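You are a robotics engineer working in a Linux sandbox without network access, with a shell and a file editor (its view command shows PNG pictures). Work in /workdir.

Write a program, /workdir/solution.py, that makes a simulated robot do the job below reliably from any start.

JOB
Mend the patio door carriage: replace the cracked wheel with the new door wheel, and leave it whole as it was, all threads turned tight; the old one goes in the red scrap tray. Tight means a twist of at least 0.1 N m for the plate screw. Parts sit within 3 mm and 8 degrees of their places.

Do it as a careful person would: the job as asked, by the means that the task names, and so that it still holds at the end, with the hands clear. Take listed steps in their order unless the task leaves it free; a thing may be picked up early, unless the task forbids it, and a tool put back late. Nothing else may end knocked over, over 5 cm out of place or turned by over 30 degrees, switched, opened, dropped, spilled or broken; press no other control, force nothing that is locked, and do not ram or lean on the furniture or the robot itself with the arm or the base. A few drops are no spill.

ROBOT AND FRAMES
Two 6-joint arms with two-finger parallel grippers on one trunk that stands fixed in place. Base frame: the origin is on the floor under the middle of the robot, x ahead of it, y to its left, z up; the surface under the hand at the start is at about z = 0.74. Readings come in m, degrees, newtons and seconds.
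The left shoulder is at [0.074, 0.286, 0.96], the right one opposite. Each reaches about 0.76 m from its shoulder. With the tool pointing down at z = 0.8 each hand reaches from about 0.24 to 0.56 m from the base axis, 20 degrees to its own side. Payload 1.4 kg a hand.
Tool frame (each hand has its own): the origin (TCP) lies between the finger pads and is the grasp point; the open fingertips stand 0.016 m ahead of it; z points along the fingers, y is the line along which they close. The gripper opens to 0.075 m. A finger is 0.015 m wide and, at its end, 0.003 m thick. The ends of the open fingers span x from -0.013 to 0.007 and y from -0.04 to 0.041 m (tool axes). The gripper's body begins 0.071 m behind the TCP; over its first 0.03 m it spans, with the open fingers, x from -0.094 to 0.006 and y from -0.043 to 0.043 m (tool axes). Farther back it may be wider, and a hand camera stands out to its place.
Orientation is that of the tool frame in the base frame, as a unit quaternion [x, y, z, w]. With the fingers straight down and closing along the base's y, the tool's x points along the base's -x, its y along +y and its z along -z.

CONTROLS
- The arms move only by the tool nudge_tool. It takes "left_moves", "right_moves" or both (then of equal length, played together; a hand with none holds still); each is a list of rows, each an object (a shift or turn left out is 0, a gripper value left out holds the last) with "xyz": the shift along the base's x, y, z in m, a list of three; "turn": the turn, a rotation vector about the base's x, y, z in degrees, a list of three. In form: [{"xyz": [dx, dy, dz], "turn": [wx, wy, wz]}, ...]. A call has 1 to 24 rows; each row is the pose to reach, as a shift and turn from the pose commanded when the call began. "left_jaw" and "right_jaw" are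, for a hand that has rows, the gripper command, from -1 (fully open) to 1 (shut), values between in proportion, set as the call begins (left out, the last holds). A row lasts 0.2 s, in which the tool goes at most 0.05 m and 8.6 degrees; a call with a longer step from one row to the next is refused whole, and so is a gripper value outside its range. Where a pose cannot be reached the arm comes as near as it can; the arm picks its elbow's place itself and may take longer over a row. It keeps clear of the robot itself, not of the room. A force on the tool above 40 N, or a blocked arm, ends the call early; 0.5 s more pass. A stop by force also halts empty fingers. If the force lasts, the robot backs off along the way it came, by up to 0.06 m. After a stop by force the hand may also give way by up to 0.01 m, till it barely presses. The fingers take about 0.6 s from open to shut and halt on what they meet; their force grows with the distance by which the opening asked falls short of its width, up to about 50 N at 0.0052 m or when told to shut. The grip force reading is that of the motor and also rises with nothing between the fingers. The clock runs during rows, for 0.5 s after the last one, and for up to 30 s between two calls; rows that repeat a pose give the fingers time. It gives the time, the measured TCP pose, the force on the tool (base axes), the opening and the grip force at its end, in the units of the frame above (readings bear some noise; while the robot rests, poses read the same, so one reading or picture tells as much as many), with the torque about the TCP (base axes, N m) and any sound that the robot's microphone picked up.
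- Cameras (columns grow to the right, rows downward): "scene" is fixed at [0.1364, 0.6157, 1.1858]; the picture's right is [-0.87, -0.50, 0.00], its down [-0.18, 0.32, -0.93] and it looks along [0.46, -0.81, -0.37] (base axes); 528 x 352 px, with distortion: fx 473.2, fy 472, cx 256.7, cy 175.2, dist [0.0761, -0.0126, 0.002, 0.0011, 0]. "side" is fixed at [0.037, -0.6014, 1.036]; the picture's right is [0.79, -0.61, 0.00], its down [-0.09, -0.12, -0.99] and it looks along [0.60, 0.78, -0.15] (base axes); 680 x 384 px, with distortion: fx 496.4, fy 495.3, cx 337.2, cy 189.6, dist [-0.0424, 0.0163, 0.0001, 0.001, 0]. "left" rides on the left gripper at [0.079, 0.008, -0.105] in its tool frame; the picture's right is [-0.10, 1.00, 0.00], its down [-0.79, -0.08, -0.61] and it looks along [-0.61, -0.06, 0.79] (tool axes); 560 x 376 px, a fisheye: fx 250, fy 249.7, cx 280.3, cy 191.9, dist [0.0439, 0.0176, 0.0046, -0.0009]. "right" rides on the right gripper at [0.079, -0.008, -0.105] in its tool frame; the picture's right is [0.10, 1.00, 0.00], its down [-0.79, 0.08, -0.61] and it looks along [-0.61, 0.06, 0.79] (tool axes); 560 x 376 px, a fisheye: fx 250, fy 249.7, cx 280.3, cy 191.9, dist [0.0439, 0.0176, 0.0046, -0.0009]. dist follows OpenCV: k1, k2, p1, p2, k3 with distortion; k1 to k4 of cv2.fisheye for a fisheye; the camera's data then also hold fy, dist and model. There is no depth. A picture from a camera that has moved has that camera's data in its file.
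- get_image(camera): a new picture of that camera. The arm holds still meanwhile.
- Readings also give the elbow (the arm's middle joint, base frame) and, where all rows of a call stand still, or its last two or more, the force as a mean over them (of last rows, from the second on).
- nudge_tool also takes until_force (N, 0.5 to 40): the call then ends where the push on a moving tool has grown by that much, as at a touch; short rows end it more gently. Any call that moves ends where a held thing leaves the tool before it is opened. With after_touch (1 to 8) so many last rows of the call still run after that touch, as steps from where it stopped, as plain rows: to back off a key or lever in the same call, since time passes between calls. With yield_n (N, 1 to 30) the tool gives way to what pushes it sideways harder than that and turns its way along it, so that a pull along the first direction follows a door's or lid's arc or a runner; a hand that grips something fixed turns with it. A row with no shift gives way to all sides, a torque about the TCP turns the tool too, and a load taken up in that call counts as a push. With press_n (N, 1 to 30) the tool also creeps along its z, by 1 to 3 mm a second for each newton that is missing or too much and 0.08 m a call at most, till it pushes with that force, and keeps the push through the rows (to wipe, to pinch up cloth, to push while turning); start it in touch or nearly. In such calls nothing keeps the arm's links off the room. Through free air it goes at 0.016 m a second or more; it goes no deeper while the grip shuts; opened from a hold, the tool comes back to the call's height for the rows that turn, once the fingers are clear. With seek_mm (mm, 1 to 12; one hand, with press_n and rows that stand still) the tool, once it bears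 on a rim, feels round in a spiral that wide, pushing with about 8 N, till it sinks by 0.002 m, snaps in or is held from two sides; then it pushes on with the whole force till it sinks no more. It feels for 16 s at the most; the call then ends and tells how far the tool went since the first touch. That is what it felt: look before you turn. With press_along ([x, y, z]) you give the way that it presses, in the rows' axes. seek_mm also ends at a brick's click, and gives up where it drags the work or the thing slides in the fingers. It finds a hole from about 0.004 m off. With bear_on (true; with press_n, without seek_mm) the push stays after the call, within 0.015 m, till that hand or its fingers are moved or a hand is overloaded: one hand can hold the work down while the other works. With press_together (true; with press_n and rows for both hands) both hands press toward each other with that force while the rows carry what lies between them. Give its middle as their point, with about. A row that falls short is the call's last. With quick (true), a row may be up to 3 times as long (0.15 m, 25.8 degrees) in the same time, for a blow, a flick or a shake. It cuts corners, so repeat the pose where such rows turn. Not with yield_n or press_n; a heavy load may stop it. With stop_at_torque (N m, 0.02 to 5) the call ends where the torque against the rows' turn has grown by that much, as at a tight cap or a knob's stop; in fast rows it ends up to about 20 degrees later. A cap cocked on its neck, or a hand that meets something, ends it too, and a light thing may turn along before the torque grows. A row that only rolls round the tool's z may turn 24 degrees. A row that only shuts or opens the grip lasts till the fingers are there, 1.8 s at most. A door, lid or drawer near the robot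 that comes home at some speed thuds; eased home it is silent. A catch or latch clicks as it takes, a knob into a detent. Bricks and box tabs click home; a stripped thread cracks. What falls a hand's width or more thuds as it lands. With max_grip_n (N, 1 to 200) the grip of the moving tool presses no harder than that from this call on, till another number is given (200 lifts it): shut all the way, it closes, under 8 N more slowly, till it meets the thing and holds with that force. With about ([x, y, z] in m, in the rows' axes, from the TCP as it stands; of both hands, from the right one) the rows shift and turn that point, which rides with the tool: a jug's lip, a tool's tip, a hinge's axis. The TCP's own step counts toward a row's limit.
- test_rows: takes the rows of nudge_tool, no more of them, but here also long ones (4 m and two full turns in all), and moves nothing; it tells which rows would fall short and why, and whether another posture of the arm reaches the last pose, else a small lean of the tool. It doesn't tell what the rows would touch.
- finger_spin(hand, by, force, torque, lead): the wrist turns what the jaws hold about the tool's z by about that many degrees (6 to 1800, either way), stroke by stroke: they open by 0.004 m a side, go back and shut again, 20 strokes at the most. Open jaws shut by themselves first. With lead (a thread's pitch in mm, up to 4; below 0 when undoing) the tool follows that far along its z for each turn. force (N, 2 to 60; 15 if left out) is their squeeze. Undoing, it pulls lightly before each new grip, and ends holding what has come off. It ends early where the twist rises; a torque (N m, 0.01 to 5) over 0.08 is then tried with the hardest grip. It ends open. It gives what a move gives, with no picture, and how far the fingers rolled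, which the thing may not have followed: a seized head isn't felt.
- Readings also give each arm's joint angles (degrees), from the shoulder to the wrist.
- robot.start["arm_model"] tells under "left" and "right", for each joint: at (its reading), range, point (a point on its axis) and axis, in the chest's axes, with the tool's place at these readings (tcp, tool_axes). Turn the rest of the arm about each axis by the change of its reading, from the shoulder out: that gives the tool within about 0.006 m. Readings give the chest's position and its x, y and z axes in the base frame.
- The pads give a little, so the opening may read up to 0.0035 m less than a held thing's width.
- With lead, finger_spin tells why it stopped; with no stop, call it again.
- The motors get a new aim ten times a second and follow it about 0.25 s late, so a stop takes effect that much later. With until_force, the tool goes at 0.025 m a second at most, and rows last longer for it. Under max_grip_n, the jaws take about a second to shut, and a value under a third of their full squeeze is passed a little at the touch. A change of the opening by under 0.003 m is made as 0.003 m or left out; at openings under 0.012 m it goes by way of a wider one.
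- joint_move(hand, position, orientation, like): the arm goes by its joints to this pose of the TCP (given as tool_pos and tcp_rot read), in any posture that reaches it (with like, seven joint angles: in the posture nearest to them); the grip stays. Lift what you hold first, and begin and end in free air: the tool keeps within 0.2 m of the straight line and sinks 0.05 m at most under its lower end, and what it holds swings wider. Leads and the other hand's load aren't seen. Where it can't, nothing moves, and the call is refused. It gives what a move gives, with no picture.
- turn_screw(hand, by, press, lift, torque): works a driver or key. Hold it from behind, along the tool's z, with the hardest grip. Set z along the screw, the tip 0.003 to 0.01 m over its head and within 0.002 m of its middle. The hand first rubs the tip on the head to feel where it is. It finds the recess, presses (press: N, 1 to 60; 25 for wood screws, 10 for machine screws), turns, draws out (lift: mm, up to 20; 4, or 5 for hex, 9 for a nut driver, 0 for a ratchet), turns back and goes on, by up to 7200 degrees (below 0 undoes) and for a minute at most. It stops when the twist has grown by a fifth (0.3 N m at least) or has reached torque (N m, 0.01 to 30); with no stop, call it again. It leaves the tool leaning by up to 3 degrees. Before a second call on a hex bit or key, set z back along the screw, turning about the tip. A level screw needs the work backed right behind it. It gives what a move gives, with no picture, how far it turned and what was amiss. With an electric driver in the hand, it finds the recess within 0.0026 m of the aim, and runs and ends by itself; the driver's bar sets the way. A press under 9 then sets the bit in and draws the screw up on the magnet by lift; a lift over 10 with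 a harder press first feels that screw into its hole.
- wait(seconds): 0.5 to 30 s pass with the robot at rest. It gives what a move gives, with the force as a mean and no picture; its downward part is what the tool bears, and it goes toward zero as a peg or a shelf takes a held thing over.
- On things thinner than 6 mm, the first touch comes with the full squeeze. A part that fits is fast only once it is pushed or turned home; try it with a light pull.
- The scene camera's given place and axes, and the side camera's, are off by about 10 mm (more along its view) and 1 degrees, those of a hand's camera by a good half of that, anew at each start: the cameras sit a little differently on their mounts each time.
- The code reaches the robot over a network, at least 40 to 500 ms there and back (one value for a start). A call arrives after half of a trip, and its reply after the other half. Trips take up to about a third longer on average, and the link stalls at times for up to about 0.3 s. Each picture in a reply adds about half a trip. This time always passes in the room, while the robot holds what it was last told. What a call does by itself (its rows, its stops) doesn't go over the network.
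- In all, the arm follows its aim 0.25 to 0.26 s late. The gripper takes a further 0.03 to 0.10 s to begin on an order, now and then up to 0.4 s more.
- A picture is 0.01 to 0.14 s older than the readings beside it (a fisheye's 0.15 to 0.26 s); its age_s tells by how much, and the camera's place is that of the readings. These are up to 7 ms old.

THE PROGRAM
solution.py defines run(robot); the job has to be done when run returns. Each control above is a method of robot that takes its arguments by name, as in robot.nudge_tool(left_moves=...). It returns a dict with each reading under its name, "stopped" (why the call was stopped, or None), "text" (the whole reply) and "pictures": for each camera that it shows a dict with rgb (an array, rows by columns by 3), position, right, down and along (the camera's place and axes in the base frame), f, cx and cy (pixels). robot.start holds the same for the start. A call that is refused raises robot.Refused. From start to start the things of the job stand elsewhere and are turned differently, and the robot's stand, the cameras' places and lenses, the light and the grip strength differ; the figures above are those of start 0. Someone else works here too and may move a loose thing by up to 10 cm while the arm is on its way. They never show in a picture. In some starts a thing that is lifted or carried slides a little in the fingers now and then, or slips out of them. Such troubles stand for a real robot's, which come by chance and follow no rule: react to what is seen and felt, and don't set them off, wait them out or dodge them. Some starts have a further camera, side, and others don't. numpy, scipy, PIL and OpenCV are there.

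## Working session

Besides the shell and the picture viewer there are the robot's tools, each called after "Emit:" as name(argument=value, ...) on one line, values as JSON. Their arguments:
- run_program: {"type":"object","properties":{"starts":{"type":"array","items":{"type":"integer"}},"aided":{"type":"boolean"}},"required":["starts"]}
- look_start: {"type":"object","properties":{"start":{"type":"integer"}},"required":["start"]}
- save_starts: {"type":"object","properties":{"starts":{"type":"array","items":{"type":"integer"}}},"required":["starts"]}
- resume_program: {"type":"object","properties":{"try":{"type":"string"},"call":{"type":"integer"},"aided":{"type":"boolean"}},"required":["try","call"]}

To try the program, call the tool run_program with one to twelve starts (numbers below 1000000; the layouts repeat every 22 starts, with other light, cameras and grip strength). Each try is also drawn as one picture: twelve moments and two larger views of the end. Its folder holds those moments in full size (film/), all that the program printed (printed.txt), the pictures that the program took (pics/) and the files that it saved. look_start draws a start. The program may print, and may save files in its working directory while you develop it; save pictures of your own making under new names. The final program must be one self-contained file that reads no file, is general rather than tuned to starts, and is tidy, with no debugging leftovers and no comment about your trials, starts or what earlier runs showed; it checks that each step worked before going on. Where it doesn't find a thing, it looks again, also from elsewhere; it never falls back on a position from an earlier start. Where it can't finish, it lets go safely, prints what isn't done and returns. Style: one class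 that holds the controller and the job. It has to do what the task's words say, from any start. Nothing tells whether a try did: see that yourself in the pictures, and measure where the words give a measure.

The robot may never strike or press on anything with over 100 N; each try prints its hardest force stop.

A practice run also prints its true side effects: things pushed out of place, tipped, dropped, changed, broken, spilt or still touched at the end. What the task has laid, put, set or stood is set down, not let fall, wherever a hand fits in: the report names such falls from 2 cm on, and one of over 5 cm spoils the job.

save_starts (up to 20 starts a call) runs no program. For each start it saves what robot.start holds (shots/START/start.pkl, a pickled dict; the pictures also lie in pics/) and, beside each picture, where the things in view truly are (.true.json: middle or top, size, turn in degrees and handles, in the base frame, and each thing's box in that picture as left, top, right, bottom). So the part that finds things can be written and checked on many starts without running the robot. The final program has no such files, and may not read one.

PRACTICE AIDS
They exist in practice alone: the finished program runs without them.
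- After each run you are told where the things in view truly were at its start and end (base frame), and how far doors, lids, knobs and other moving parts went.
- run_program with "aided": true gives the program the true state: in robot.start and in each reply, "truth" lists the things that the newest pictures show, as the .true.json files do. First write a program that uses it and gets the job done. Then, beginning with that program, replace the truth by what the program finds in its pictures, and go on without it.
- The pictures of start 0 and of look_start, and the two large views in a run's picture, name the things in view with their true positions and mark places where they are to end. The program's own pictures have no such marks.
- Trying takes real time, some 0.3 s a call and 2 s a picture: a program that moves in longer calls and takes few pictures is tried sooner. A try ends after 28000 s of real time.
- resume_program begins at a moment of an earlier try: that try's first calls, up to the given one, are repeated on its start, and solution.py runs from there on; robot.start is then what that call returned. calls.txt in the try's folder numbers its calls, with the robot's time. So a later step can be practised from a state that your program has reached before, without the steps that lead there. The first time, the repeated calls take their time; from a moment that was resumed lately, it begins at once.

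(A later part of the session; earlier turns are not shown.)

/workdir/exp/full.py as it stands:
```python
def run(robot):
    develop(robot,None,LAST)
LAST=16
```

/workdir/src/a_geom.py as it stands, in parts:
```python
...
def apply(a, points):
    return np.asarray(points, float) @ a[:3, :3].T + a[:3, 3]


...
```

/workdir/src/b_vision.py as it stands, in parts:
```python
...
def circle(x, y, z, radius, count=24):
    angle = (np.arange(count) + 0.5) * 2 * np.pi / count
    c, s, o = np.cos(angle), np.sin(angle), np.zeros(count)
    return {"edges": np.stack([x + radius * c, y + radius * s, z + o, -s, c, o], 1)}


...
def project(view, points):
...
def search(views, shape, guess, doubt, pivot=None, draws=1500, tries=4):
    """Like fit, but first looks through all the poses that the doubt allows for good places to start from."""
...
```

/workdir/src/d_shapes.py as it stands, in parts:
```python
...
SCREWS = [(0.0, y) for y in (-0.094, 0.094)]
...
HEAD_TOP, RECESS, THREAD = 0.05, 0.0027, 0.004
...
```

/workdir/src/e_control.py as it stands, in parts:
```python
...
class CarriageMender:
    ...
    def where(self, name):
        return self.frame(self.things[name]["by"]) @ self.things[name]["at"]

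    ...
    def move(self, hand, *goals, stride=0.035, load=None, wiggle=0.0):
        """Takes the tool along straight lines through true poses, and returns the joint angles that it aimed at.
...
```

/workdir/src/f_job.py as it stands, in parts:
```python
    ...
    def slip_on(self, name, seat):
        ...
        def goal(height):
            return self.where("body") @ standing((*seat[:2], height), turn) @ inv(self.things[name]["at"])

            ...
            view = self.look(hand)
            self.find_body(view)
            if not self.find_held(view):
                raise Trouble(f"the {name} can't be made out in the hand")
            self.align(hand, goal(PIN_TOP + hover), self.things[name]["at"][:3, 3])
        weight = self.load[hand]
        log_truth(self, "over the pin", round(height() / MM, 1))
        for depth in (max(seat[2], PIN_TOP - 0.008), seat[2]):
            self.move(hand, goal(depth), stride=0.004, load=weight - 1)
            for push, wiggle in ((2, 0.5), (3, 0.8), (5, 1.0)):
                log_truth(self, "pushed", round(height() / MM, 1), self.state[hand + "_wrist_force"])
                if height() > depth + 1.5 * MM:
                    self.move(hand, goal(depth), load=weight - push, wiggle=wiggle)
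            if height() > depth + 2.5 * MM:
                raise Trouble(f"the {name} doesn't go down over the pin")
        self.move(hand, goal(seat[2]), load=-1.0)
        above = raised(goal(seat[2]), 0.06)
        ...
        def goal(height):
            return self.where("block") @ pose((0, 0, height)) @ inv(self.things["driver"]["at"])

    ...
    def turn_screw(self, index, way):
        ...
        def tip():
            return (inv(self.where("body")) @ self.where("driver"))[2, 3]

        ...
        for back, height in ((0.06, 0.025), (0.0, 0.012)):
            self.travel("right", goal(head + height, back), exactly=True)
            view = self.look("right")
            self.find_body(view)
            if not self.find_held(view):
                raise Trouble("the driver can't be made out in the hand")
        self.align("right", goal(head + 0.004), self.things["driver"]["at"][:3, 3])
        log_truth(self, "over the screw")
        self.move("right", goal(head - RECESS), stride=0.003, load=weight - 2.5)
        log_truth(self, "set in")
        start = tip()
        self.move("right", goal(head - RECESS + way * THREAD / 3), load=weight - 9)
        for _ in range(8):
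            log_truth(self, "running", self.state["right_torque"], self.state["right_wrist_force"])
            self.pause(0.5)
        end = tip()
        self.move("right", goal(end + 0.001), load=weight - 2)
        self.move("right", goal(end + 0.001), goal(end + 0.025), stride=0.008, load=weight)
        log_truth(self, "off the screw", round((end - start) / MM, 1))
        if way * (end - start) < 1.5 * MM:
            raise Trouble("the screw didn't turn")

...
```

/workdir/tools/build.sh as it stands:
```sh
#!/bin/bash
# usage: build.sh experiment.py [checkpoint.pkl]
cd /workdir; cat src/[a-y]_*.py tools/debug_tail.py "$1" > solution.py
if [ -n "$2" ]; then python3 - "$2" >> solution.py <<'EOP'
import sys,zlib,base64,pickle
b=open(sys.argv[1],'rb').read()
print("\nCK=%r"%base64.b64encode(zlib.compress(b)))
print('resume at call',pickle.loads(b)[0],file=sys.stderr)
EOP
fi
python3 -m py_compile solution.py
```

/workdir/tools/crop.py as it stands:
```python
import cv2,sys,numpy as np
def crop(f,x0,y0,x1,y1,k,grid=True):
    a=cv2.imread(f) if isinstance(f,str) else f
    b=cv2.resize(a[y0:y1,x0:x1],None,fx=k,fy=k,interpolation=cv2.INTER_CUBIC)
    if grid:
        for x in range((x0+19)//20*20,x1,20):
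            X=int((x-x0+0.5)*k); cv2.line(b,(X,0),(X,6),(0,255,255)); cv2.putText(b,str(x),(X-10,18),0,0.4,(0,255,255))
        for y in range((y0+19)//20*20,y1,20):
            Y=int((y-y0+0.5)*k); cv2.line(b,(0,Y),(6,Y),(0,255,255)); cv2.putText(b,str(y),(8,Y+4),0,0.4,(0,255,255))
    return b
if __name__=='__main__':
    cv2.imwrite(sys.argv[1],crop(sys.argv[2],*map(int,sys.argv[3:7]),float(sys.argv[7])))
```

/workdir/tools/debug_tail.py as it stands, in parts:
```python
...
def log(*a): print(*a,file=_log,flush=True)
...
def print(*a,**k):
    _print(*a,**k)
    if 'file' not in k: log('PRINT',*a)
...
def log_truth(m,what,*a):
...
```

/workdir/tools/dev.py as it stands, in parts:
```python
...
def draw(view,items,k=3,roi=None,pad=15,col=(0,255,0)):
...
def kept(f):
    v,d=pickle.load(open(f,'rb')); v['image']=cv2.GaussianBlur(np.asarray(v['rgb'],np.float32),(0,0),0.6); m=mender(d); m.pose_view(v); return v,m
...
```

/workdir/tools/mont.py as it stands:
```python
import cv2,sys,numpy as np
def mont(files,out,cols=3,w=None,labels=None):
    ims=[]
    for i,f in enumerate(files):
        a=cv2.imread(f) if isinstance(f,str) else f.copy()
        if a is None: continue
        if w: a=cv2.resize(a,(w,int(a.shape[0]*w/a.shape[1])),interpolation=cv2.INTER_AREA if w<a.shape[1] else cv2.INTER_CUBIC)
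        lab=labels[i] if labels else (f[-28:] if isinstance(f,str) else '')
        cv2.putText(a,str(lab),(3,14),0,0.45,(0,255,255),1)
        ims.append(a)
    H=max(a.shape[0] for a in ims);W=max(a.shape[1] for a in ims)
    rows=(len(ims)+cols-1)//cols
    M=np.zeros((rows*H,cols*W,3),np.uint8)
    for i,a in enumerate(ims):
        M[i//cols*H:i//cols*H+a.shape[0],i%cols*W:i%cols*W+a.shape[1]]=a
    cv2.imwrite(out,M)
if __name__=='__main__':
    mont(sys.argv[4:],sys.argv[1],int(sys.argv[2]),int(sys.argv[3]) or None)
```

```bash
cd /workdir; cat src/b_vision.py; cat tools/dev.py
```

```text
# ---------------------------------------------------------------- shapes
# A shape is a list of pieces. A piece may have: "planes", a convex solid that hides what is behind it;
# "edges", points with tangents; "side", the wall of an upright cylinder, whose outline depends on the view.

def solid(corners):
    return {"planes": np.unique(ConvexHull(corners).equations.round(7), axis=0), "corners": np.array(corners)}


def line(a, b, step=4 * MM, trim=1 * MM):
    a, b = np.array(a, float), np.array(b, float)
    length = norm(b - a)
    count = max(1, int(round(length / step)))
    along = (trim + (np.arange(count) + 0.5) / count * (length - 2 * trim))[:, None]
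    return {"edges": np.hstack([a + along * unit(b - a), np.tile(unit(b - a), (count, 1))])}


def circle(x, y, z, radius, count=24):
    angle = (np.arange(count) + 0.5) * 2 * np.pi / count
    c, s, o = np.cos(angle), np.sin(angle), np.zeros(count)
    return {"edges": np.stack([x + radius * c, y + radius * s, z + o, -s, c, o], 1)}


def outline(corners, **spacing):
    return [line(a, b, **spacing) for a, b in zip(corners, list(corners[1:]) + [corners[0]])]


def rectangle(x0, x1, y0, y1, z):
    return [(x0, y0, z), (x1, y0, z), (x1, y1, z), (x0, y1, z)]


def box(x0, x1, y0, y1, z0, z1, edges="tbs", **spacing):
    """A box with the edges of its (t)op, (b)ottom and (s)ides."""
    low, high = rectangle(x0, x1, y0, y1, z0), rectangle(x0, x1, y0, y1, z1)
    out = [solid(low + high)]
    out += outline(high, **spacing) if "t" in edges else []
    out += outline(low, **spacing) if "b" in edges else []
    out += [line(a, b, **spacing) for a, b in zip(low, high)] if "s" in edges else []
    return out


def disc(x, y, z0, z1, radius, edges="tbs", count=24, step=3 * MM):
    """An upright cylinder with the edges of its (t)op, (b)ottom and (s)ide."""
    out = [solid(np.vstack([circle(x, y, z, radius, 16)["edges"][:, :3] for z in (z0, z1)]))]
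    out += [circle(x, y, z, radius, count) for z, key in ((z1, "t"), (z0, "b")) if key in edges]
    if "s" in edges:
        out.append({"side": (x, y, radius, line((0, 0, z0), (0, 0, z1), step, 0)["edges"][:, 2])})
    return out


def placed(shape, at):
    """The shape as it stands at an upright pose."""
    out = []
    for piece in shape:
        if "corners" in piece:
            out.append(solid(apply(at, piece["corners"])))
        elif "edges" in piece:
            out.append({"edges": np.hstack([apply(at, piece["edges"][:, :3]), piece["edges"][:, 3:] @ at[:3, :3].T])})
        else:
            x, y, radius, heights = piece["side"]
            x, y, z = apply(at, (x, y, 0))
            out.append({"side": (x, y, radius, heights + z)})
    return out


def edge_points(shape, eye):
    """Points and tangents of a shape's edges for an eye in the shape's frame."""
    rows = [piece["edges"] for piece in shape if "edges" in piece]
    for x, y, radius, heights in (piece["side"] for piece in shape if "side" in piece):
        facing = np.arctan2(eye[1] - y, eye[0] - x)
        half = np.arccos(min(1.0, radius / (np.hypot(eye[0] - x, eye[1] - y) + 1e-9)))
        for angle in (facing - half, facing + half):
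            rows.append([(x + radius * np.cos(angle), y + radius * np.sin(angle), z, 0, 0, 1) for z in heights])
    return np.vstack(rows)


def outer_points(shape):
    """The corners of a shape's solids, and points between those of the simpler ones."""
    out = []
    for corners in (piece["corners"] for piece in shape if "corners" in piece):
        pairs = combinations(corners, 2) if len(corners) <= 8 else ()
        out += [corners] + [line(a, b, 0.03, 0)["edges"][:, :3] for a, b in pairs]
    return np.unique(np.vstack(out).round(4), axis=0)


def distance(points, shape, at):
    """How far, at the least, each point lies outside the shape's solids."""
    points = apply(inv(at), points)
    solids = [piece["planes"] for piece in shape if "planes" in piece]
    return np.min([(points @ planes[:, :3].T + planes[:, 3]).max(1) for planes in solids], 0)


def hidden(eye, points, shape, at, margin=-0.25 * MM):
    """Which points the shape's solids, grown by the margin, hide from the eye."""
    back = inv(at)
    eye, points = apply(back, eye), apply(back, points)
    out = np.zeros(len(points), bool)
    for planes in (piece["planes"] for piece in shape if "planes" in piece):
        outside = planes[:, :3] @ eye + planes[:, 3] - margin
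        rate = (points - eye) @ planes[:, :3].T
        cross = -outside / np.where(np.abs(rate) < 1e-12, 1e-12, rate)
        enter = np.where(rate < 0, cross, 0).max(1).clip(0)
        leave = np.where(rate >= 0, cross, 1).min(1).clip(None, 1)
        out |= enter < leave
    return out


# ---------------------------------------------------------------- pictures
# A view is a picture's dict with "pose", the camera's best known pose, and "screens", what may block the view.

def make_view(picture):
    view = dict(picture)
    axes = np.array([picture["right"], picture["down"], picture["along"]]).T
    view["read"] = pose(picture["position"], Rotation.from_matrix(axes).as_rotvec())
    view["pose"] = view["read"].copy()
    view["screens"] = []
    view["image"] = cv2.GaussianBlur(np.asarray(picture["rgb"], np.float32), (0, 0), 0.6)
    return view


def project(view, points):
    p = apply(inv(view["pose"]), points)
    k = view.get("dist", np.zeros(5))
    if view.get("model") == "fisheye":
        radius = np.hypot(p[..., 0], p[..., 1]) + 1e-12
        angle = np.arctan2(radius, p[..., 2])
        a2 = angle ** 2
        scale = angle * (1 + a2 * (k[0] + a2 * (k[1] + a2 * (k[2] + a2 * k[3])))) / radius
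        x, y = p[..., 0] * scale, p[..., 1] * scale
        off = angle > 1.15
    else:
        a, b = p[..., 0] / p[..., 2], p[..., 1] / p[..., 2]
        r2 = a * a + b * b
        scale = 1 + r2 * (k[0] + r2 * (k[1] + r2 * k[4]))
        x = a * scale + 2 * k[2] * a * b + k[3] * (r2 + 2 * a * a)
        y = b * scale + k[2] * (r2 + 2 * b * b) + 2 * k[3] * a * b
        off = (p[..., 2] <= 0) | (r2 > 1.2)
    pixels = np.stack([view["f"] * x + view["cx"], view.get("fy", view["f"]) * y + view["cy"]], -1)
    pixels[off] = -1000
    return pixels


def in_frame(view, pixels, border=3):
    rows, columns = view["image"].shape[:2]
    return ((pixels > border) & (pixels < (columns - 1 - border, rows - 1 - border))).all(-1)


def in_sight(view, points):
    flat = np.reshape(points, (-1, 3))
    seen = in_frame(view, project(view, flat))
    for shape, at, margin in view["screens"]:
        seen[seen] = ~hidden(view["pose"][:3, 3], flat[seen], shape, at, margin)
    return seen.reshape(np.shape(points)[:-1])


def sample(image, pixels):
    flat = np.asarray(pixels, np.float32).reshape(-1, 2)
    padded = np.zeros((-(-len(flat) // 512) * 512 or 512, 2), np.float32)
    padded[:len(flat)] = flat
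    out = cv2.remap(image, padded.reshape(-1, 512, 2), None, cv2.INTER_LINEAR, borderMode=cv2.BORDER_REPLICATE)
    return out.reshape(len(padded), -1)[:len(flat)].reshape(np.shape(pixels)[:-1] + image.shape[2:])


def visible_edges(view, shape, at):
    """The shape's edge points that the view should show, in the shape's frame, with their normals in the picture."""
    eye = view["pose"][:3, 3]
    edges = edge_points(shape, apply(inv(at), eye))
    points = apply(at, edges[:, :3])
    keep = in_sight(view, points)
    keep[keep] = ~hidden(eye, points[keep], shape, at)
    edges, points = edges[keep], points[keep]
    tangents = unit(project(view, points + 1e-5 * edges[:, 3:] @ at[:3, :3].T) - project(view, points))
    return edges[:, :3], tangents[:, ::-1] * (1, -1)


def edge_strength(view, pixels, normals, reach):
    """Colour change per pixel across each edge point, at half-pixel offsets along its normal."""
    offsets = np.arange(-np.ceil(2 * reach) - 2, np.ceil(2 * reach) + 3) / 2
    across = pixels[:, None] + offsets[None, :, None] * normals[:, None]
    along = (normals[:, ::-1] * (1, -1))[:, None]
    colours = sum(sample(view["image"], across + k * along) for k in (-1, 0, 1)) / 3
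    return offsets[1:-1], norm(colours[:, 2:] - colours[:, :-2])


def find_edges(view, pixels, normals, reach):
    """For each edge point the offset of the likeliest edge along its normal, and that edge's weight."""
    offsets, strength = edge_strength(view, pixels, normals, reach)
    before, here, after = strength[:, :-2], strength[:, 1:-1], strength[:, 2:]
    peaks = (here >= before) & (here > after) & (here > 4)
    merit = peaks * np.sqrt(here.clip(0, 60)) * np.exp(-1.5 * (offsets[1:-1] / reach) ** 2)
    index = (np.arange(len(pixels)), merit.argmax(1))
    bend = np.minimum(before[index] - 2 * here[index] + after[index], -1e-6)
    offset = offsets[1:-1][index[1]] + (0.25 * (before[index] - after[index]) / bend).clip(-0.25, 0.25)
    return offset, peaks[index] * ((here[index] - 4) / 14).clip(0, 1)


def spread(shift, turn):
    """Covariance of a twist from its standard deviations in mm and degrees (one value or three each)."""
    return np.diag(np.concatenate([np.ones(3) * shift * MM, np.ones(3) * turn * DEG]) ** 2)


def fit(views, shape, guess, doubt, pivot=None, start=None, reaches=(5, 3.5, 2.5, 2, 1.5, 1.5)):
    """Lays the shape's edges on those in the views. doubt is the covariance of the guess, as a twist about the pivot.

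    Returns the pose "at", its covariance "doubt", the "share" of the edges that was found and their "count".
    """
    pivot = guess[:3, 3] if pivot is None else pivot
    prior = np.linalg.inv(doubt)
    step = np.zeros(6) if start is None else np.array(start, float)
    nudges = 1e-5 * np.eye(6)
    result = {"at": guess, "doubt": doubt, "share": 0.0, "count": 0.0, "step": np.zeros(6), "surprise": 0.0}
    for reach in reaches:
        at = twist(step, pivot) @ guess
        nudged = np.array([twist(step + nudge, pivot) @ guess for nudge in nudges])
        slopes, offsets, weights = [np.zeros((0, 6))], [[]], [[]]
        for view in views:
            local, normals = visible_edges(view, shape, at)
            if len(local):
                pixels = project(view, apply(at, local))
                shifted = project(view, local @ nudged[:, :3, :3].transpose(0, 2, 1) + nudged[:, None, :3, 3])
                slopes.append((((shifted - pixels) * normals).sum(-1) / 1e-5).T.clip(-1e5, 1e5))
                offset, weight = find_edges(view, pixels, normals, reach)
                offsets.append(offset)
                weights.append(weight)
        slopes, offsets, weights = np.vstack(slopes), np.concatenate(offsets), np.concatenate(weights)
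        if len(offsets) < 6:
            return result
        change = np.zeros(6)
        for width in (reach, reach * 0.6, reach * 0.4, reach * 0.4):
            trust = weights / (1 + ((offsets - slopes @ change) / width) ** 2) ** 2
            information = slopes.T @ (slopes * trust[:, None]) + prior
            change = np.linalg.solve(information, slopes.T @ (trust * offsets) - prior @ step)
        step = step + change
        count = float((weights * np.exp(-0.5 * ((offsets - slopes @ change) / 0.6) ** 2)).sum())
        result = {"at": twist(step, pivot) @ guess, "doubt": np.linalg.inv(information), "step": step,
                  "share": count / len(offsets), "count": count, "surprise": float(step @ prior @ step)}
    return result


def search(views, shape, guess, doubt, pivot=None, draws=1500, tries=4):
    """Like fit, but first looks through all the poses that the doubt allows for good places to start from."""
    pivot = guess[:3, 3] if pivot is None else pivot
    root = np.linalg.cholesky(doubt)
    rng = np.random.default_rng(0)
    seen = [(view,) + visible_edges(view, shape, guess) for view in views]
    seen = [(view, local[::len(local) // 150 + 1], normals[::len(local) // 150 + 1])
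            for view, local, normals in seen if len(local)]

    def merit(draw, blur):
        steps = draw @ root.T
        turns = Rotation.from_rotvec(steps[:, 3:]).as_matrix().transpose(0, 2, 1)
        total = -0.004 * (draw ** 2).sum(1)
        for view, local, normals in seen:
            pixels = project(view, (apply(guess, local) - pivot) @ turns + pivot + steps[:, None, :3])
            total += sample_edge_map(view, blur, pixels, normals).mean(1) / len(seen)
        return total

    crowd = rng.normal(size=(draws, 6))
    crowd[0] = 0
    leaders = crowd[np.argsort(-merit(crowd, 3.0))[:12]]
    for blur, stride in ((3.0, 0.4), (3.0, 0.25), (2.0, 0.2), (2.0, 0.12), (1.0, 0.1), (1.0, 0.05)):
        crowd = leaders[:, None] + stride * rng.normal(size=(len(leaders), 50, 6)) * (np.arange(50) > 0)[:, None]
        merits = merit(crowd.reshape(-1, 6), blur).reshape(len(leaders), -1)
        leaders = crowd[np.arange(len(leaders)), merits.argmax(1)][np.argsort(-merits.max(1))]
    fits = [fit(views, shape, guess, doubt, pivot, root @ draw) for draw in leaders[:tries]]
    return max(fits, key=lambda found: found["share"] - 0.002 * found["surprise"])


def sample_edge_map(view, blur, pixels, normals):
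    """How much edge of the right direction lies near each pixel."""
    maps = view.setdefault("edge maps", {})
    if blur not in maps:
        dx, dy = (cv2.Sobel(view["image"], cv2.CV_32F, k, 1 - k) / 8 for k in (1, 0))
        xx, yy, xy = (dx * dx).sum(-1), (dy * dy).sum(-1), (dx * dy).sum(-1)
        size = np.sqrt(xx + yy) + 1e-6
        weight = ((size - 3) / 12).clip(0, 1) / size ** 2
        layers = np.dstack([(xx + yy) * weight, (xx - yy) * weight, 2 * xy * weight]).astype(np.float32)
        maps[blur] = cv2.GaussianBlur(layers, (0, 0), blur) * (1 + blur) / 2
    nx, ny = normals[:, 0], normals[:, 1]
    layers = sample(maps[blur], pixels)
    aligned = layers[..., 1] * (nx * nx - ny * ny) + layers[..., 2] * 2 * nx * ny
    return np.minimum(0.8 * aligned + 0.2 * layers[..., 0], 0.7) * in_frame(view, pixels)

import sys,glob,json,pickle,time,os
_fs=sorted(glob.glob('/workdir/src/[a-y]_*.py'))
exec(''.join(open(f).read() for f in _fs))
np.set_printoptions(precision=4,suppress=True,linewidth=170)
sys.path.insert(0,'/workdir/tools')
from mont import mont
from crop import crop
def load(f):
    d=json.load(open(f[:-4]+'.json')); d['rgb']=cv2.imread(f)[...,::-1].copy(); d['file']=f
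    return make_view(d)
def draw(view,items,k=3,roi=None,pad=15,col=(0,255,0)):
    pts=[project(view,apply(at,visible_edges(view,sh,at)[0])) for sh,at in items]
    allp=np.vstack(pts+[np.zeros((0,2))])
    H,W=view['rgb'].shape[:2]
    if roi is None:
        roi=(0,0,W,H) if not len(allp) else (int(max(0,allp[:,0].min()-pad)),int(max(0,allp[:,1].min()-pad)),int(min(W,allp[:,0].max()+pad)),int(min(H,allp[:,1].max()+pad)))
    if k>20: k=min(k/(roi[2]-roi[0]),0.75*k/(roi[3]-roi[1]))
    b=crop(np.ascontiguousarray(view['rgb'][...,::-1]),*roi,k)
    for i,p in enumerate(pts):
        for u in p:
            cv2.circle(b,tuple(np.round(((u-roi[:2]+0.5)*k-0.5)*16).astype(int).tolist()),16,[col,(255,0,255),(0,255,255),(255,255,0)][i%4],-1,cv2.LINE_AA,4)
    return b
def fmt(g): return np.round(np.r_[g[:3]/MM,g[3:]/DEG],2)
def bundle(make,D,views,ats,free,iters=6,doubt=None,reach=2,shared=False,quiet=False):
    """refine dims D[free] and per-view (or shared) poses"""
    D=dict(D); ats=[a.copy() for a in ats]
    nv=1 if shared else len(views)
    P=np.linalg.inv(spread(20,10) if doubt is None else doubt)
    for it in range(iters):
        sh=make(D); shs=[make({**D,k:D[k]+1e-7}) for k in free]
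        n=len(free)+6*nv; H=np.zeros((n,n)); g=np.zeros(n); res=[]
        for i,(v,at) in enumerate(zip(views,ats)):
            j=0 if shared else i
            eye=v['pose'][:3,3]; le=apply(inv(at),eye)
            E=edge_points(sh,le); pts=apply(at,E[:,:3]); keep=in_sight(v,pts)&~hidden(eye,pts,sh,at)
            if keep.sum()<3: continue
            pts=pts[keep]; u=project(v,pts); t=unit(project(v,pts+1e-5*E[keep,3:]@at[:3,:3].T)-u); nn=t[:,::-1]*(1,-1)
            off,w=find_edges(v,u,nn,reach); w=w/(1+(off/(0.4*reach))**2)**2
            J=np.zeros((len(u),n))
            for a,s2 in enumerate(shs):
                E2=edge_points(s2,le)
                if len(E2)==len(E): J[:,a]=((project(v,apply(at,E2[keep,:3]))-u)*nn).sum(1)/1e-7
            for a in range(6):
                J[:,len(free)+6*j+a]=((project(v,apply(twist(1e-6*np.eye(6)[a],at[:3,3]),pts))-u)*nn).sum(1)/1e-6
            H+=J.T@(J*w[:,None]); g+=J.T@(w*off); res.append((w*off**2).sum()/w.sum())
        for j in range(nv): H[len(free)+6*j:len(free)+6*j+6,len(free)+6*j:len(free)+6*j+6]+=P
        H[np.arange(len(free)),np.arange(len(free))]+=1/.005**2
        x=np.linalg.solve(H,g)
        for a,k in enumerate(free): D[k]+=x[a]
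        for i in range(len(views)):
            j=0 if shared else i
            ats[i]=moved(ats[i],x[len(free)+6*j:len(free)+6*j+6])
    sd=np.sqrt(np.diag(np.linalg.inv(H)))
    if not quiet: print('rms',round(float(np.sqrt(np.mean(res))),3),' '.join(f'{k}={D[k]*1000:.2f}({sd[a]*1000:.2f})' for a,k in enumerate(free)))
    return D,ats
def layout(s):
    th={}
    for k in (s,s+22,s-22):
        for f in glob.glob(f'/workdir/shots/{k}/pics/*.true.json'):
            for t in json.load(open(f))['things']:
                n=t['name']
                if n=='door wheel' and t['centre'][2]<0.755: n='new'
                th[n]=t
    return th
def mender(d):
    m=CarriageMender.__new__(CarriageMender); m.__dict__.update(d); m.things={n:dict(KINDS[n],**t) for n,t in m.things.items()}; return m
def kept(f):
    v,d=pickle.load(open(f,'rb')); v['image']=cv2.GaussianBlur(np.asarray(v['rgb'],np.float32),(0,0),0.6); m=mender(d); m.pose_view(v); return v,m
def ck(f): return mender(pickle.load(open(f,'rb'))[1])
def log(*a): print(*a)
def log_view(*a): pass
```

```bash
cd /workdir; grep -n "#####" runs/019_start0/log.txt; awk '/##### 2/,0' runs/019_start0/log.txt | cut -c1-330 | head -50
```

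```text
70:##### 0 take the driver
92:##### 1 set the driver's bar
123:##### 2 turn the first screw
354:    log('#####',i,what); m.attempt(*step); m.next_step=i+1; checkpoint(m,'%02d'%(i+1))
##### 2 turn the first screw
travel right [ 0.435  -0.1955  0.9799] lift 0 least 69
      play 42 right 21 [0.4, 0.4, -0.8, -0.2, 0.2, 0.1] [0.6, 0.4, -4.2] 0.0418   
snap right v_43
sight right stand 0.82 658 [-0.0, -0.6, -1.0, -0.0, 0.0, -0.0] 0.7
body 0.8 308 [0.0, -0.2, 0.0, 0.0, -0.0, 0.0]
refine driver 0.77 65 [0.1, -0.2, -0.1, 0.2, -0.2, -0.0] 1
travel right [ 0.4936 -0.1829  0.9669] lift 0 least 22
      play 44 right 16 [0.5, -0.3, 2.3, 0.2, -0.2, 0.1] [-0.3, 0.7, -2.8] 0.0418   
snap right v_45
sight right stand 0.81 502 [0.3, -0.6, 0.0, -0.0, -0.0, -0.1] 1.3
body 0.77 263 [0.0, -0.2, 0.0, 0.0, -0.0, -0.0]
refine driver 0.76 64 [0.0, -0.1, -0.1, 0.2, -0.1, -0.0] 1
   align [ 1.3  1.4 10.7]
      play 46 right 13 [-0.5, 0.1, 0.4, -0.0, -0.2, 0.1] [-1.1, 0.1, -4.1] 0.0418   
   align [0.1 0.1 0.3]
>> over the screw  driver@[0.1, -93.9, 54.3] 
      T r wheel [110, 71, 8] 0 | r wheel [-6, -40, 24] 0 | e plate [0, 0, 48] 0 | e screw [0, 94, 42] 0 | e screw [0, -94, 42] 0 | d wheel [-6, 40, 24] 0 | bar [5, -94, 157] -0.005 | r shaft [1, -95, 54] 0.0 | ge body [0, 0, 27] 0 | l block [111, -244, 35] 0 | ap tray [46, 230, 14] 0
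      play 47 right 10 [-2.4, -0.2, 1.7, -0.1, 0.5, -0.0] [0.7, 0.3, 1.7] 0.0418   
>> set in  driver@[-3.7, -94.5, 49.1] 
      T r wheel [110, 71, 8] 0 | r wheel [-6, -40, 24] 0 | e plate [0, 0, 48] 0 | e screw [0, 94, 42] 0 | e screw [0, -94, 42] 0 | d wheel [-6, 40, 24] 0 | bar [2, -94, 152] -0.005 | r shaft [-3, -95, 50] 0.0 | ge body [0, 0, 27] 0 | l block [111, -244, 35] 0 | ap tray [46, 230, 14] 0
      play 48 right 3 [-1.5, -0.7, -0.3, 0.1, 0.4, -0.1] [-1.6, 0.3, 8.3] 0.0418   
>> running [-0.02, 0.21, -0.02] [-1.6, 0.3, 8.3]  driver@[-3.2, -94.5, 48.0] 
      T r wheel [110, 71, 8] 0 | r wheel [-6, -40, 24] 0 | e plate [0, 0, 48] 0 | e screw [0, 94, 42] 0 | e screw [0, -94, 42] 0 | d wheel [-6, 40, 24] 0 | bar [2, -94, 152] -0.005 | r shaft [-3, -95, 50] 167.4 | ge body [0, 0, 27] 0 | l block [111, -244, 35] 0 | ap tray [46, 230, 14] 0
>> running [-0.04, -0.03, -0.01] [0.6, 0.2, 5.4]  driver@[-4.6, -94.8, 48.3] 
      T r wheel [110, 71, 8] 0 | r wheel [-6, -40, 24] 0 | e plate [0, 0, 48] 0 | e screw [0, 94, 42] 0 | e screw [0, -94, 42] 0 | d wheel [-6, 40, 24] 0 | bar [2, -94, 152] -0.005 | r shaft [-4, -96, 50] 770.9 | ge body [0, 0, 27] 0 | l block [111, -244, 35] 0 | ap tray [46, 230, 14] 0
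>> running [-0.01, 0.0, 0.03] [0.6, -0.3, 4.1]  driver@[-4.3, -95.2, 48.3] 
      T r wheel [110, 71, 8] 0 | r wheel [-6, -40, 24] 0 | e plate [0, 0, 48] 0 | e screw [0, 94, 42] 0 | e screw [0, -94, 42] 0 | d wheel [-6, 40, 24] 0 | bar [2, -95, 152] -0.005 | r shaft [-3, -96, 50] 1049.4 | ge body [0, 0, 27] 0 | l block [111, -244, 35] 0 | ap tray [46, 230, 14] 0
>> running [-0.04, -0.06, -0.02] [0.6, 0.2, 5.5]  driver@[-3.8, -95.1, 48.3] 
      T r wheel [110, 71, 8] 0 | r wheel [-6, -40, 24] 0 | e plate [0, 0, 48] 0 | e screw [0, 94, 42] 0 | e screw [0, -94, 42] 0 | d wheel [-6, 40, 24] 0 | bar [2, -95, 152] -0.005 | r shaft [-3, -96, 50] 1279.0 | ge body [0, 0, 27] 0 | l block [111, -244, 35] 0 | ap tray [46, 230, 14] 0
>> running [0.03, -0.01, 0.0] [0.5, -0.3, 4.7]  driver@[-3.7, -95.0, 48.3] 
      T r wheel [110, 71, 8] 0 | r wheel [-6, -40, 24] 0 | e plate [0, 0, 48] 0 | e screw [0, 94, 42] 0 | e screw [0, -94, 42] 0 | d wheel [-6, 40, 24] 0 | bar [2, -95, 152] -0.005 | r shaft [-3, -96, 50] 1513.1 | ge body [0, 0, 27] 0 | l block [111, -244, 35] 0 | ap tray [46, 230, 14] 0
>> running [0.0, 0.01, -0.03] [-0.1, 0.9, 5.1]  driver@[-3.2, -94.6, 48.1] 
      T r wheel [110, 71, 8] 0 | r wheel [-6, -40, 24] 0 | e plate [0, 0, 48] 0 | e screw [0, 94, 42] 0 | e screw [0, -94, 42] 0 | d wheel [-6, 40, 24] 0 | bar [3, -94, 152] -0.005 | r shaft [-2, -96, 50] 1755.3 | ge body [0, 0, 27] 0 | l block [111, -244, 35] 0 | ap tray [46, 230, 14] 0
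>> running [-0.04, 0.14, 0.0] [-0.7, 0.4, 8.4]  driver@[-4.8, -94.2, 48.0] 
      T r wheel [110, 71, 8] 0 | r wheel [-6, -40, 24] 0 | e plate [0, 0, 48] 0 | e screw [0, 94, 42] 0 | e screw [0, -94, 42] 0 | d wheel [-6, 40, 24] 0 | bar [1, -94, 152] -0.005 | r shaft [-4, -95, 50] 2189.5 | ge body [0, 0, 27] 0 | l block [111, -244, 35] 0 | ap tray [46, 230, 14] 0
>> running [-0.02, 0.04, 0.0] [0.4, -0.9, 4.4]  driver@[-4.9, -94.8, 48.1] 
      T r wheel [110, 71, 8] 0 | r wheel [-6, -40, 24] 0 | e plate [0, 0, 48] 0 | e screw [0, 94, 42] 0 | e screw [0, -94, 42] 0 | d wheel [-6, 40, 24] 0 | bar [1, -94, 152] -0.005 | r shaft [-4, -96, 50] 2758.1 | ge body [0, 0, 27] 0 | l block [111, -244, 35] 0 | ap tray [46, 230, 14] 0
      play 57 right 3 [-2.2, -1.0, -0.2, -0.2, 0.6, -0.1] [-0.8, 0.4, -0.7] 0.0418   
      play 58 right 7 [0.2, -1.3, -0.7, -0.1, 0.0, -0.1] [-0.5, 0.2, -3.9] 0.0418   
>> off the screw -1.0  driver@[0.1, -95.5, 72.4] 
      T r wheel [110, 71, 8] 0 | r wheel [-6, -40, 24] 0 | e plate [0, 0, 48] 0 | e screw [0, 94, 42] 0 | e screw [0, -94, 42] 0 | d wheel [-6, 40, 24] 0 | bar [6, -94, 175] -0.005 | r shaft [1, -95, 73] 3145.3 | ge body [0, 0, 27] 0 | l block [111, -244, 35] 0 | ap tray [46, 230, 14] 0
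PRINT Trying again: the screw didn't turn.
      play 59 right 8 [-0.7, 0.3, -0.1, -0.0, -0.2, 0.1] [-0.6, -0.8, -4.4] 0.0418   
travel right [ 0.4348 -0.1954  0.98  ] lift 0 least 58
      play 60 right 17 [0.6, 0.3, -1.1, 0.1, -0.0, 0.0] [-0.1, 0.4, -2.4] 0.0418   
snap right v_61
sight right stand 0.82 655 [-0.4, 0.4, -0.3, 0.0, 0.0, 0.1] 0.5
body 0.79 305 [0.0, -0.2, 0.0, 0.0, -0.0, -0.0]
refine driver 0.82 70 [-0.1, 0.0, -0.2, -0.0, -0.3, 0.0] 1
```

```bash
cd /workdir; python3 - <<'EOF'
import re
s=open('src/f_job.py').read()
old=s[s.index('        self.move("right", goal(head - RECESS), stride=0.003, load=weight - 2.5)'):s.index('        for _ in range(8):\n            log_truth(self, "running"')]
new='''        self.move("right", goal(head - RECESS - 0.001), stride=0.003)
        log_truth(self, "down")
        self.move("right", goal(head - RECESS), load=weight - 2.5)
        log_truth(self, "set in")
        start = tip()
        self.move("right", goal(head - RECESS + way * THREAD / 3), load=weight - 9)
'''
s=s.replace(old,new)
s=s.replace('self.move(hand, goal(depth), stride=0.004, load=weight - 1)','self.move(hand, goal(depth), stride=0.004)')
open('src/f_job.py','w').write(s)
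EOF
cat > tools/show.sh <<'EOF'
#!/bin/bash
# usage: show.sh run [from-step] : compact log
awk "/##### ${2:-0} /,0" /workdir/runs/$1/log.txt | grep -v "^snap\|^travel\|^body" | sed -E 's/ \| (ge body|l block|ap tray) [^|]*//g; s/^ +/ /' | cut -c1-${W:-260}
EOF
chmod +x tools/show.sh; tools/build.sh exp/full.py runs/019_start0/ck_02.pkl
```

```text
resume at call 41
```

Emit:
resume_program(try="runs/019_start0", call=41, aided=true)

```text
start 0: the program ran to its end; ended at 308 s after 104 calls; force stops 0; side effects: bog block power is still touched; picture: runs/020_start0/film.png
truly, at the start (base frame, m): door wheel middle [0.6, -0.029, 0.748], turned 132.0 degrees; door wheel middle [0.484, -0.14, 0.764], turned -90.0 degrees; side plate middle [0.49, -0.1, 0.788], turned -90.0 degrees; plate screw middle [0.49, -0.006, 0.782], turned -90.0 degrees; plate screw middle [0.49, -0.194, 0.782], turned -90.0 degrees; cracked wheel middle [0.484, -0.06, 0.764], turned -90.0 degrees; red scrap tray top [0.536, 0.13, 0.744], turned -34.0 degrees; carriage body middle [0.49, -0.1, 0.767], turned -90.0 degrees; scrap tray middle [0.536, 0.13, 0.754], turned -124.0 degrees; electric cross screwdriver middle [0.6, -0.343, 0.899], turned -94.0 degrees; way bar (green end pushed in: it drives in; red: o middle [0.595, -0.343, 0.848], slid to 0.005 (shut -0.005, open 0.005); electric cross screwdriver shaft middle [0.6, -0.344, 0.795], turned to -0.0 degrees (shut 0.0, open 360.0); tool block middle [0.601, -0.344, 0.775], turned -94.0 degrees
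truly, at the end (base frame, m): door wheel middle [0.6, -0.029, 0.748], turned 132.0 degrees; door wheel middle [0.484, -0.14, 0.764], turned -90.0 degrees; side plate middle [0.49, -0.1, 0.788], turned -90.0 degrees; plate screw middle [0.49, -0.006, 0.782], turned -87.0 degrees; plate screw middle [0.49, -0.194, 0.786], turned -52.0 degrees; cracked wheel middle [0.484, -0.06, 0.764], turned -90.0 degrees; red scrap tray top [0.536, 0.13, 0.744], turned -34.0 degrees; electric cross screwdriver middle [0.491, -0.194, 0.963], turned -79.0 degrees; way bar (green end pushed in: it drives in; red: o middle [0.495, -0.193, 0.913], slid to -0.005 (shut -0.005, open 0.005); electric cross screwdriver shaft middle [0.49, -0.194, 0.859], turned to 12987.7 degrees (shut 0.0, open 360.0); carriage body middle [0.49, -0.1, 0.767], turned -90.0 degrees; tool block middle [0.601, -0.344, 0.775], turned -94.0 degrees; leaflet middle [0.822, -0.029, 0.873], turned -101.0 degrees; scrap tray middle [0.536, 0.13, 0.754], turned -124.0 degrees
truly, parts that move: way bar (green end pushed in: it drives in; red: o slides from -5 (shut) to 5 (open) mm: 5 at the start, -5 to 5 on the way, -5 at the end; electric cross screwdriver shaft turns from 0 (shut) to 360 (open) degrees: -0 at the start, -0 to 12987.7 on the way, 12987.7 at the end
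Trying again: the screw didn't turn.
Trying again: the screw didn't turn.
Trying again: the screw didn't turn.
Trying again: the screw didn't turn.
Trying again: the screw didn't turn.
Traceback (most recent call last):
  File "solution.py", line 1462, in develop
    log('#####',i,what); m.attempt(*step); m.next_step=i+1; checkpoint(m,'%02d'%(i+1))
                         ~~~~~~~~~^^^^^^^
  File "solution.py", line 1386, in attempt
    raise Unfinished(str(trouble))
<run_path>.Unfinished: the screw didn't turn
```

```bash
cd /workdir; cat > tools/show.sh <<'EOF'
#!/bin/bash
# usage: show.sh run [from-step] [keep-regex for truth]: compact log
python3 - "$@" <<'EOP'
import sys,re,os
run=sys.argv[1]; step=sys.argv[2] if len(sys.argv)>2 else None; keep=sys.argv[3] if len(sys.argv)>3 else None
import glob
f=glob.glob(f'/workdir/runs/{run}*/log.txt')[0]
on=step is None
out=[]
for l in open(f):
    l=l.rstrip()
    if l.startswith(f'##### {step} '): on=True
    if not on or re.match(r'snap|travel|body',l): continue
    if l.startswith('      T '):
        if keep: out[-1]+='  T '+' | '.join(p for p in l[8:].split(' | ') if re.search(keep,p))
        continue
    out.append(re.sub(r'^ +',' ',l))
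for l in out: print(l[:int(os.environ.get('W',240))])
EOP
EOF
tools/show.sh 020 2 'shaft|screw' | head -60
```

```text
##### 2 turn the first screw
 play 42 right 21 [0.6, 0.4, -0.4, -0.1, 0.2, 0.1] [0.0, -0.2, -2.8] 0.0418
sight right stand 0.82 657 [0.2, -0.6, -0.9, -0.1, 0.0, -0.0] 0.7
refine driver 0.8 68 [0.1, -0.1, -0.1, 0.1, -0.2, -0.0] 1
 play 44 right 16 [0.4, -0.3, 0.1, -0.1, -0.3, -0.1] [0.8, 1.2, -1.7] 0.0418
sight right stand 0.81 512 [-0.1, -0.1, 0.4, 0.0, 0.0, -0.1] 0.4
refine driver 0.77 65 [0.0, -0.1, -0.0, 0.2, -0.1, -0.0] 1
 align [ 1.6 -0.1  8.8]
 play 46 right 13 [-0.9, 0.2, 2.2, -0.1, -0.1, 0.1] [0.2, 0.4, -3.6] 0.0418
 align [-0.6 -0.2  2.2]
 play 47 right 13 [1.0, -0.5, 1.5, 0.2, -0.2, -0.0] [-0.9, -0.2, -3.5] 0.0418
 align [1.5 0.  1.4]
 play 48 right 13 [-1.0, 1.0, -2.4, -0.1, 0.4, 0.1] [-0.6, 0.2, -2.6] 0.0418
 align [-2.   0.6 -2.2]
 play 49 right 13 [-0.0, -0.3, -1.6, -0.2, -0.0, -0.0] [0.0, -0.2, -3.7] 0.0418
 align [ 0.  -0.8 -1.6]
 play 50 right 13 [0.1, -0.3, 0.2, 0.0, -0.0, -0.0] [2.3, 0.8, -2.1] 0.0418
 align [ 0.1 -0.2  0.2]
>> over the screw  driver@[0.1, -94.2, 54.2]  T e screw [0, 94, 42] 0 | e screw [0, -94, 42] 0 | r shaft [1, -93, 54] 0.0
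 play 51 right 5 [-0.1, 0.8, 3.4, 0.1, -0.2, 0.1] [0.3, -0.2, -2.2] 0.0418
>> down  driver@[0.5, -93.0, 49.6]  T e screw [0, 94, 42] 0 | e screw [0, -94, 42] 0 | r shaft [2, -93, 50] 0.0
 play 52 right 2 [-1.0, 0.2, 0.6, 0.0, 0.3, 0.1] [2.1, 1.1, -1.1] 0.0418
>> set in  driver@[-1.7, -93.7, 48.0]  T e screw [0, 94, 42] 0 | e screw [0, -94, 42] 0 | r shaft [-1, -94, 48] 0.0
 play 53 right 3 [-0.5, 1.0, -2.0, 0.0, 0.2, 0.1] [0.5, -0.1, 3.1] 0.0418
>> running [0.02, -0.15, 0.02] [0.5, -0.1, 3.1]  driver@[-1.0, -92.9, 46.6]  T e screw [0, 94, 42] 0 | e screw [0, -94, 42] 0 | r shaft [0, -94, 48] 0.0
>> running [0.02, -0.24, 0.01] [0.8, -0.1, 2.3]  driver@[-1.1, -92.6, 46.6]  T e screw [0, 94, 42] 0 | e screw [0, -94, 42] 0 | r shaft [0, -94, 48] -0.0
>> running [0.07, -0.2, 0.03] [0.1, 0.9, 2.1]  driver@[-1.0, -92.6, 46.4]  T e screw [0, 94, 42] 0 | e screw [0, -94, 42] 0 | r shaft [0, -94, 47] -0.0
>> running [0.06, 0.05, 0.01] [-1.1, 0.1, 7.7]  driver@[-0.7, -92.5, 46.4]  T e screw [0, 94, 42] 0 | e screw [0, -94, 42] 0 | r shaft [0, -94, 48] 52.5
>> running [-0.02, 0.01, -0.02] [-1.2, -0.1, 7.4]  driver@[-0.9, -92.6, 47.5]  T e screw [0, 94, 42] 0 | e screw [0, -94, 43] 0 | r shaft [0, -94, 49] 489.1
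>> running [0.05, -0.14, 0.01] [0.2, 0.0, 4.4]  driver@[-1.1, -92.7, 47.3]  T e screw [0, 94, 42] 0 | e screw [0, -94, 43] 0 | r shaft [0, -94, 48] 686.6
>> running [0.02, 0.08, -0.01] [-1.1, -0.6, 7.1]  driver@[-0.8, -92.8, 48.2]  T e screw [0, 94, 42] 0 | e screw [0, -94, 45] 0 | r shaft [0, -94, 50] 1185.6
>> running [0.01, -0.09, 0.0] [-0.4, -0.1, 4.7]  driver@[-0.7, -92.7, 49.1]  T e screw [0, 94, 42] 0 | e screw [0, -94, 46] 0 | r shaft [0, -94, 51] 1625.5
 play 62 right 3 [-0.3, -0.9, -0.1, 0.1, 0.0, 0.0] [0.7, 0.0, -1.3] 0.0418
 play 63 right 7 [-0.1, 0.7, 1.1, 0.2, -0.1, 0.3] [-0.3, -0.7, -4.1] 0.0418
>> off the screw 1.2  driver@[0.1, -92.8, 75.2]  T e screw [0, 94, 42] 0 | e screw [0, -94, 46] 0 | r shaft [2, -93, 76] 2071.9
PRINT Trying again: the screw didn't turn.
 play 64 right 8 [-0.5, 0.1, 1.8, 0.2, -0.2, 0.0] [-0.6, 0.2, -4.5] 0.0418
 play 65 right 17 [0.2, 0.4, 0.7, 0.2, -0.1, -0.1] [-0.6, -0.1, -3.7] 0.0418
sight right stand 0.81 650 [-0.1, -0.1, -0.5, 0.0, 0.0, -0.0] 0.5
refine driver 0.81 68 [-0.2, 0.0, -0.2, -0.0, -0.4, -0.0] 1
 play 67 right 16 [0.3, 1.1, -0.0, -0.1, -0.1, 0.1] [-0.2, -0.3, -3.0] 0.0418
sight right stand 0.81 523 [0.5, -0.7, 0.4, -0.0, -0.0, -0.1] 1.3
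refine driver 0.76 64 [-0.1, -0.0, 0.0, 0.2, -0.0, -0.0] 1
 align [0.3 1.4 8.9]
 play 69 right 13 [-0.7, -0.2, -0.0, -0.0, 0.1, 0.0] [-0.3, 0.6, -2.9] 0.0418
 align [-1.  -0.3  0. ]
 play 70 right 13 [-0.2, -0.2, -0.4, 0.2, -0.0, -0.1] [-0.1, 0.1, -3.4] 0.0418
 align [-0.1  0.2 -0.4]
>> over the screw  driver@[-0.1, -93.8, 53.6]  T e screw [0, 94, 42] 0 | e screw [0, -94, 46] 0 | r shaft [0, -94, 54] 2071.9
 play 71 right 5 [2.0, -0.5, 6.2, 0.3, -0.5, -0.1] [0.3, 0.0, 0.5] 0.0418
>> down  driver@[3.3, -93.7, 52.3]  T e screw [0, 94, 42] 0 | e screw [-1, -94, 46] 5 | r shaft [4, -94, 53] 2071.9
 play 72 right 2 [1.9, 0.2, 5.3, 0.2, -0.5, -0.1] [0.6, -0.3, 0.8] 0.0418
>> set in  driver@[3.2, -93.0, 52.6]  T e screw [0, 94, 42] 0 | e screw [-1, -94, 46] 5 | r shaft [4, -94, 53] 2071.9
 play 73 right 3 [-2.2, 0.7, 3.5, 0.1, 0.1, 0.0] [0.4, -1.0, 7.8] 0.0418
>> running [-0.02, -0.02, -0.01] [0.4, -1.0, 7.8]  driver@[-3.0, -93.1, 52.0]  T e screw [0, 94, 42] 0 | e screw [0, -94, 46] 1 | r shaft [-3, -96, 53] 2282.0
>> running [0.07, -0.15, 0.01] [-0.3, 0.4, 5.2]  driver@[3.2, -91.1, 52.3]  T e screw [0, 94, 42] 0 | e screw [0, -94, 46] 0 | r shaft [3, -93, 53] 2446.5
>> running [0.01, -0.16, 0.01] [-0.6, 0.4, 3.4]  driver@[1.4, -94.6, 52.2]  T e screw [0, 94, 42] 0 | e screw [0, -94, 46] 0 | r shaft [1, -97, 53] 2730.9
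>> running [0.09, 0.16, 0.02] [-2.1, -0.8, 9.3]  driver@[0.5, -88.8, 51.9]  T e screw [0, 94, 42] 0 | e screw [0, -94, 46] 1 | r shaft [0, -90, 53] 2879.5
>> running [0.07, -0.15, 0.0] [0.3, 0.4, 3.7]  driver@[2.4, -93.0, 52.1]  T e screw [0, 94, 42] 0 | e screw [0, -94, 46] 0 | r shaft [3, -96, 53] 3130.8
>> running [-0.01, -0.1, 0.04] [0.7, -0.7, 4.0]  driver@[-1.4, -94.6, 52.2]  T e screw [0, 94, 42] 0 | e screw [0, -94, 46] 0 | r shaft [-1, -97, 53] 3410.0
```

```bash
cd /workdir; ls runs/020_start0/ | head -30; cat > /tmp/a.py <<'EOF'
exec(open('/workdir/tools/dev.py').read())
ims=[]
for f in ('v_43','v_45','v_66','v_68'):
    v,m=kept(f'/workdir/runs/020_start0/{f}.pkl')
    for i in (0,1):
        u=project(v,apply(m.where('body'),[(*SCREWS[i],0.048)]))[0]
        roi=(int(u[0]-25),int(u[1]-25),int(u[0]+25),int(u[1]+25))
        b=draw(v,[([circle(*SCREWS[i],0.05,0.0055,10)],m.where('body'))],k=7,roi=roi)
        ims.append(b)
cv2.imwrite('/workdir/view/a.png',np.vstack([np.hstack(ims[0::2]),np.hstack(ims[1::2])]))
EOF
python3 /tmp/a.py
```

```text
calls.txt
film
film.png
log.txt
pics
printed.txt
solution.py
v_105.pkl
v_107.pkl
v_129.pkl
v_131.pkl
v_43.pkl
v_45.pkl
v_66.pkl
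v_68.pkl
v_86.pkl
v_88.pklTraceback (most recent call last):
  File "/tmp/a.py", line 8, in <module>
    b=draw(v,[([circle(*SCREWS[i],0.05,0.0055,10)],m.where('body'))],k=7,roi=roi)
  File "<string>", line 18, in draw
  File "/workdir/tools/crop.py", line 4, in crop
    b=cv2.resize(a[y0:y1,x0:x1],None,fx=k,fy=k,interpolation=cv2.INTER_CUBIC)
cv2.error: OpenCV(4.12.0) /io/opencv/modules/imgproc/src/resize.cpp:4208: error: (-215:Assertion failed) !ssize.empty() in function 'resize'
```

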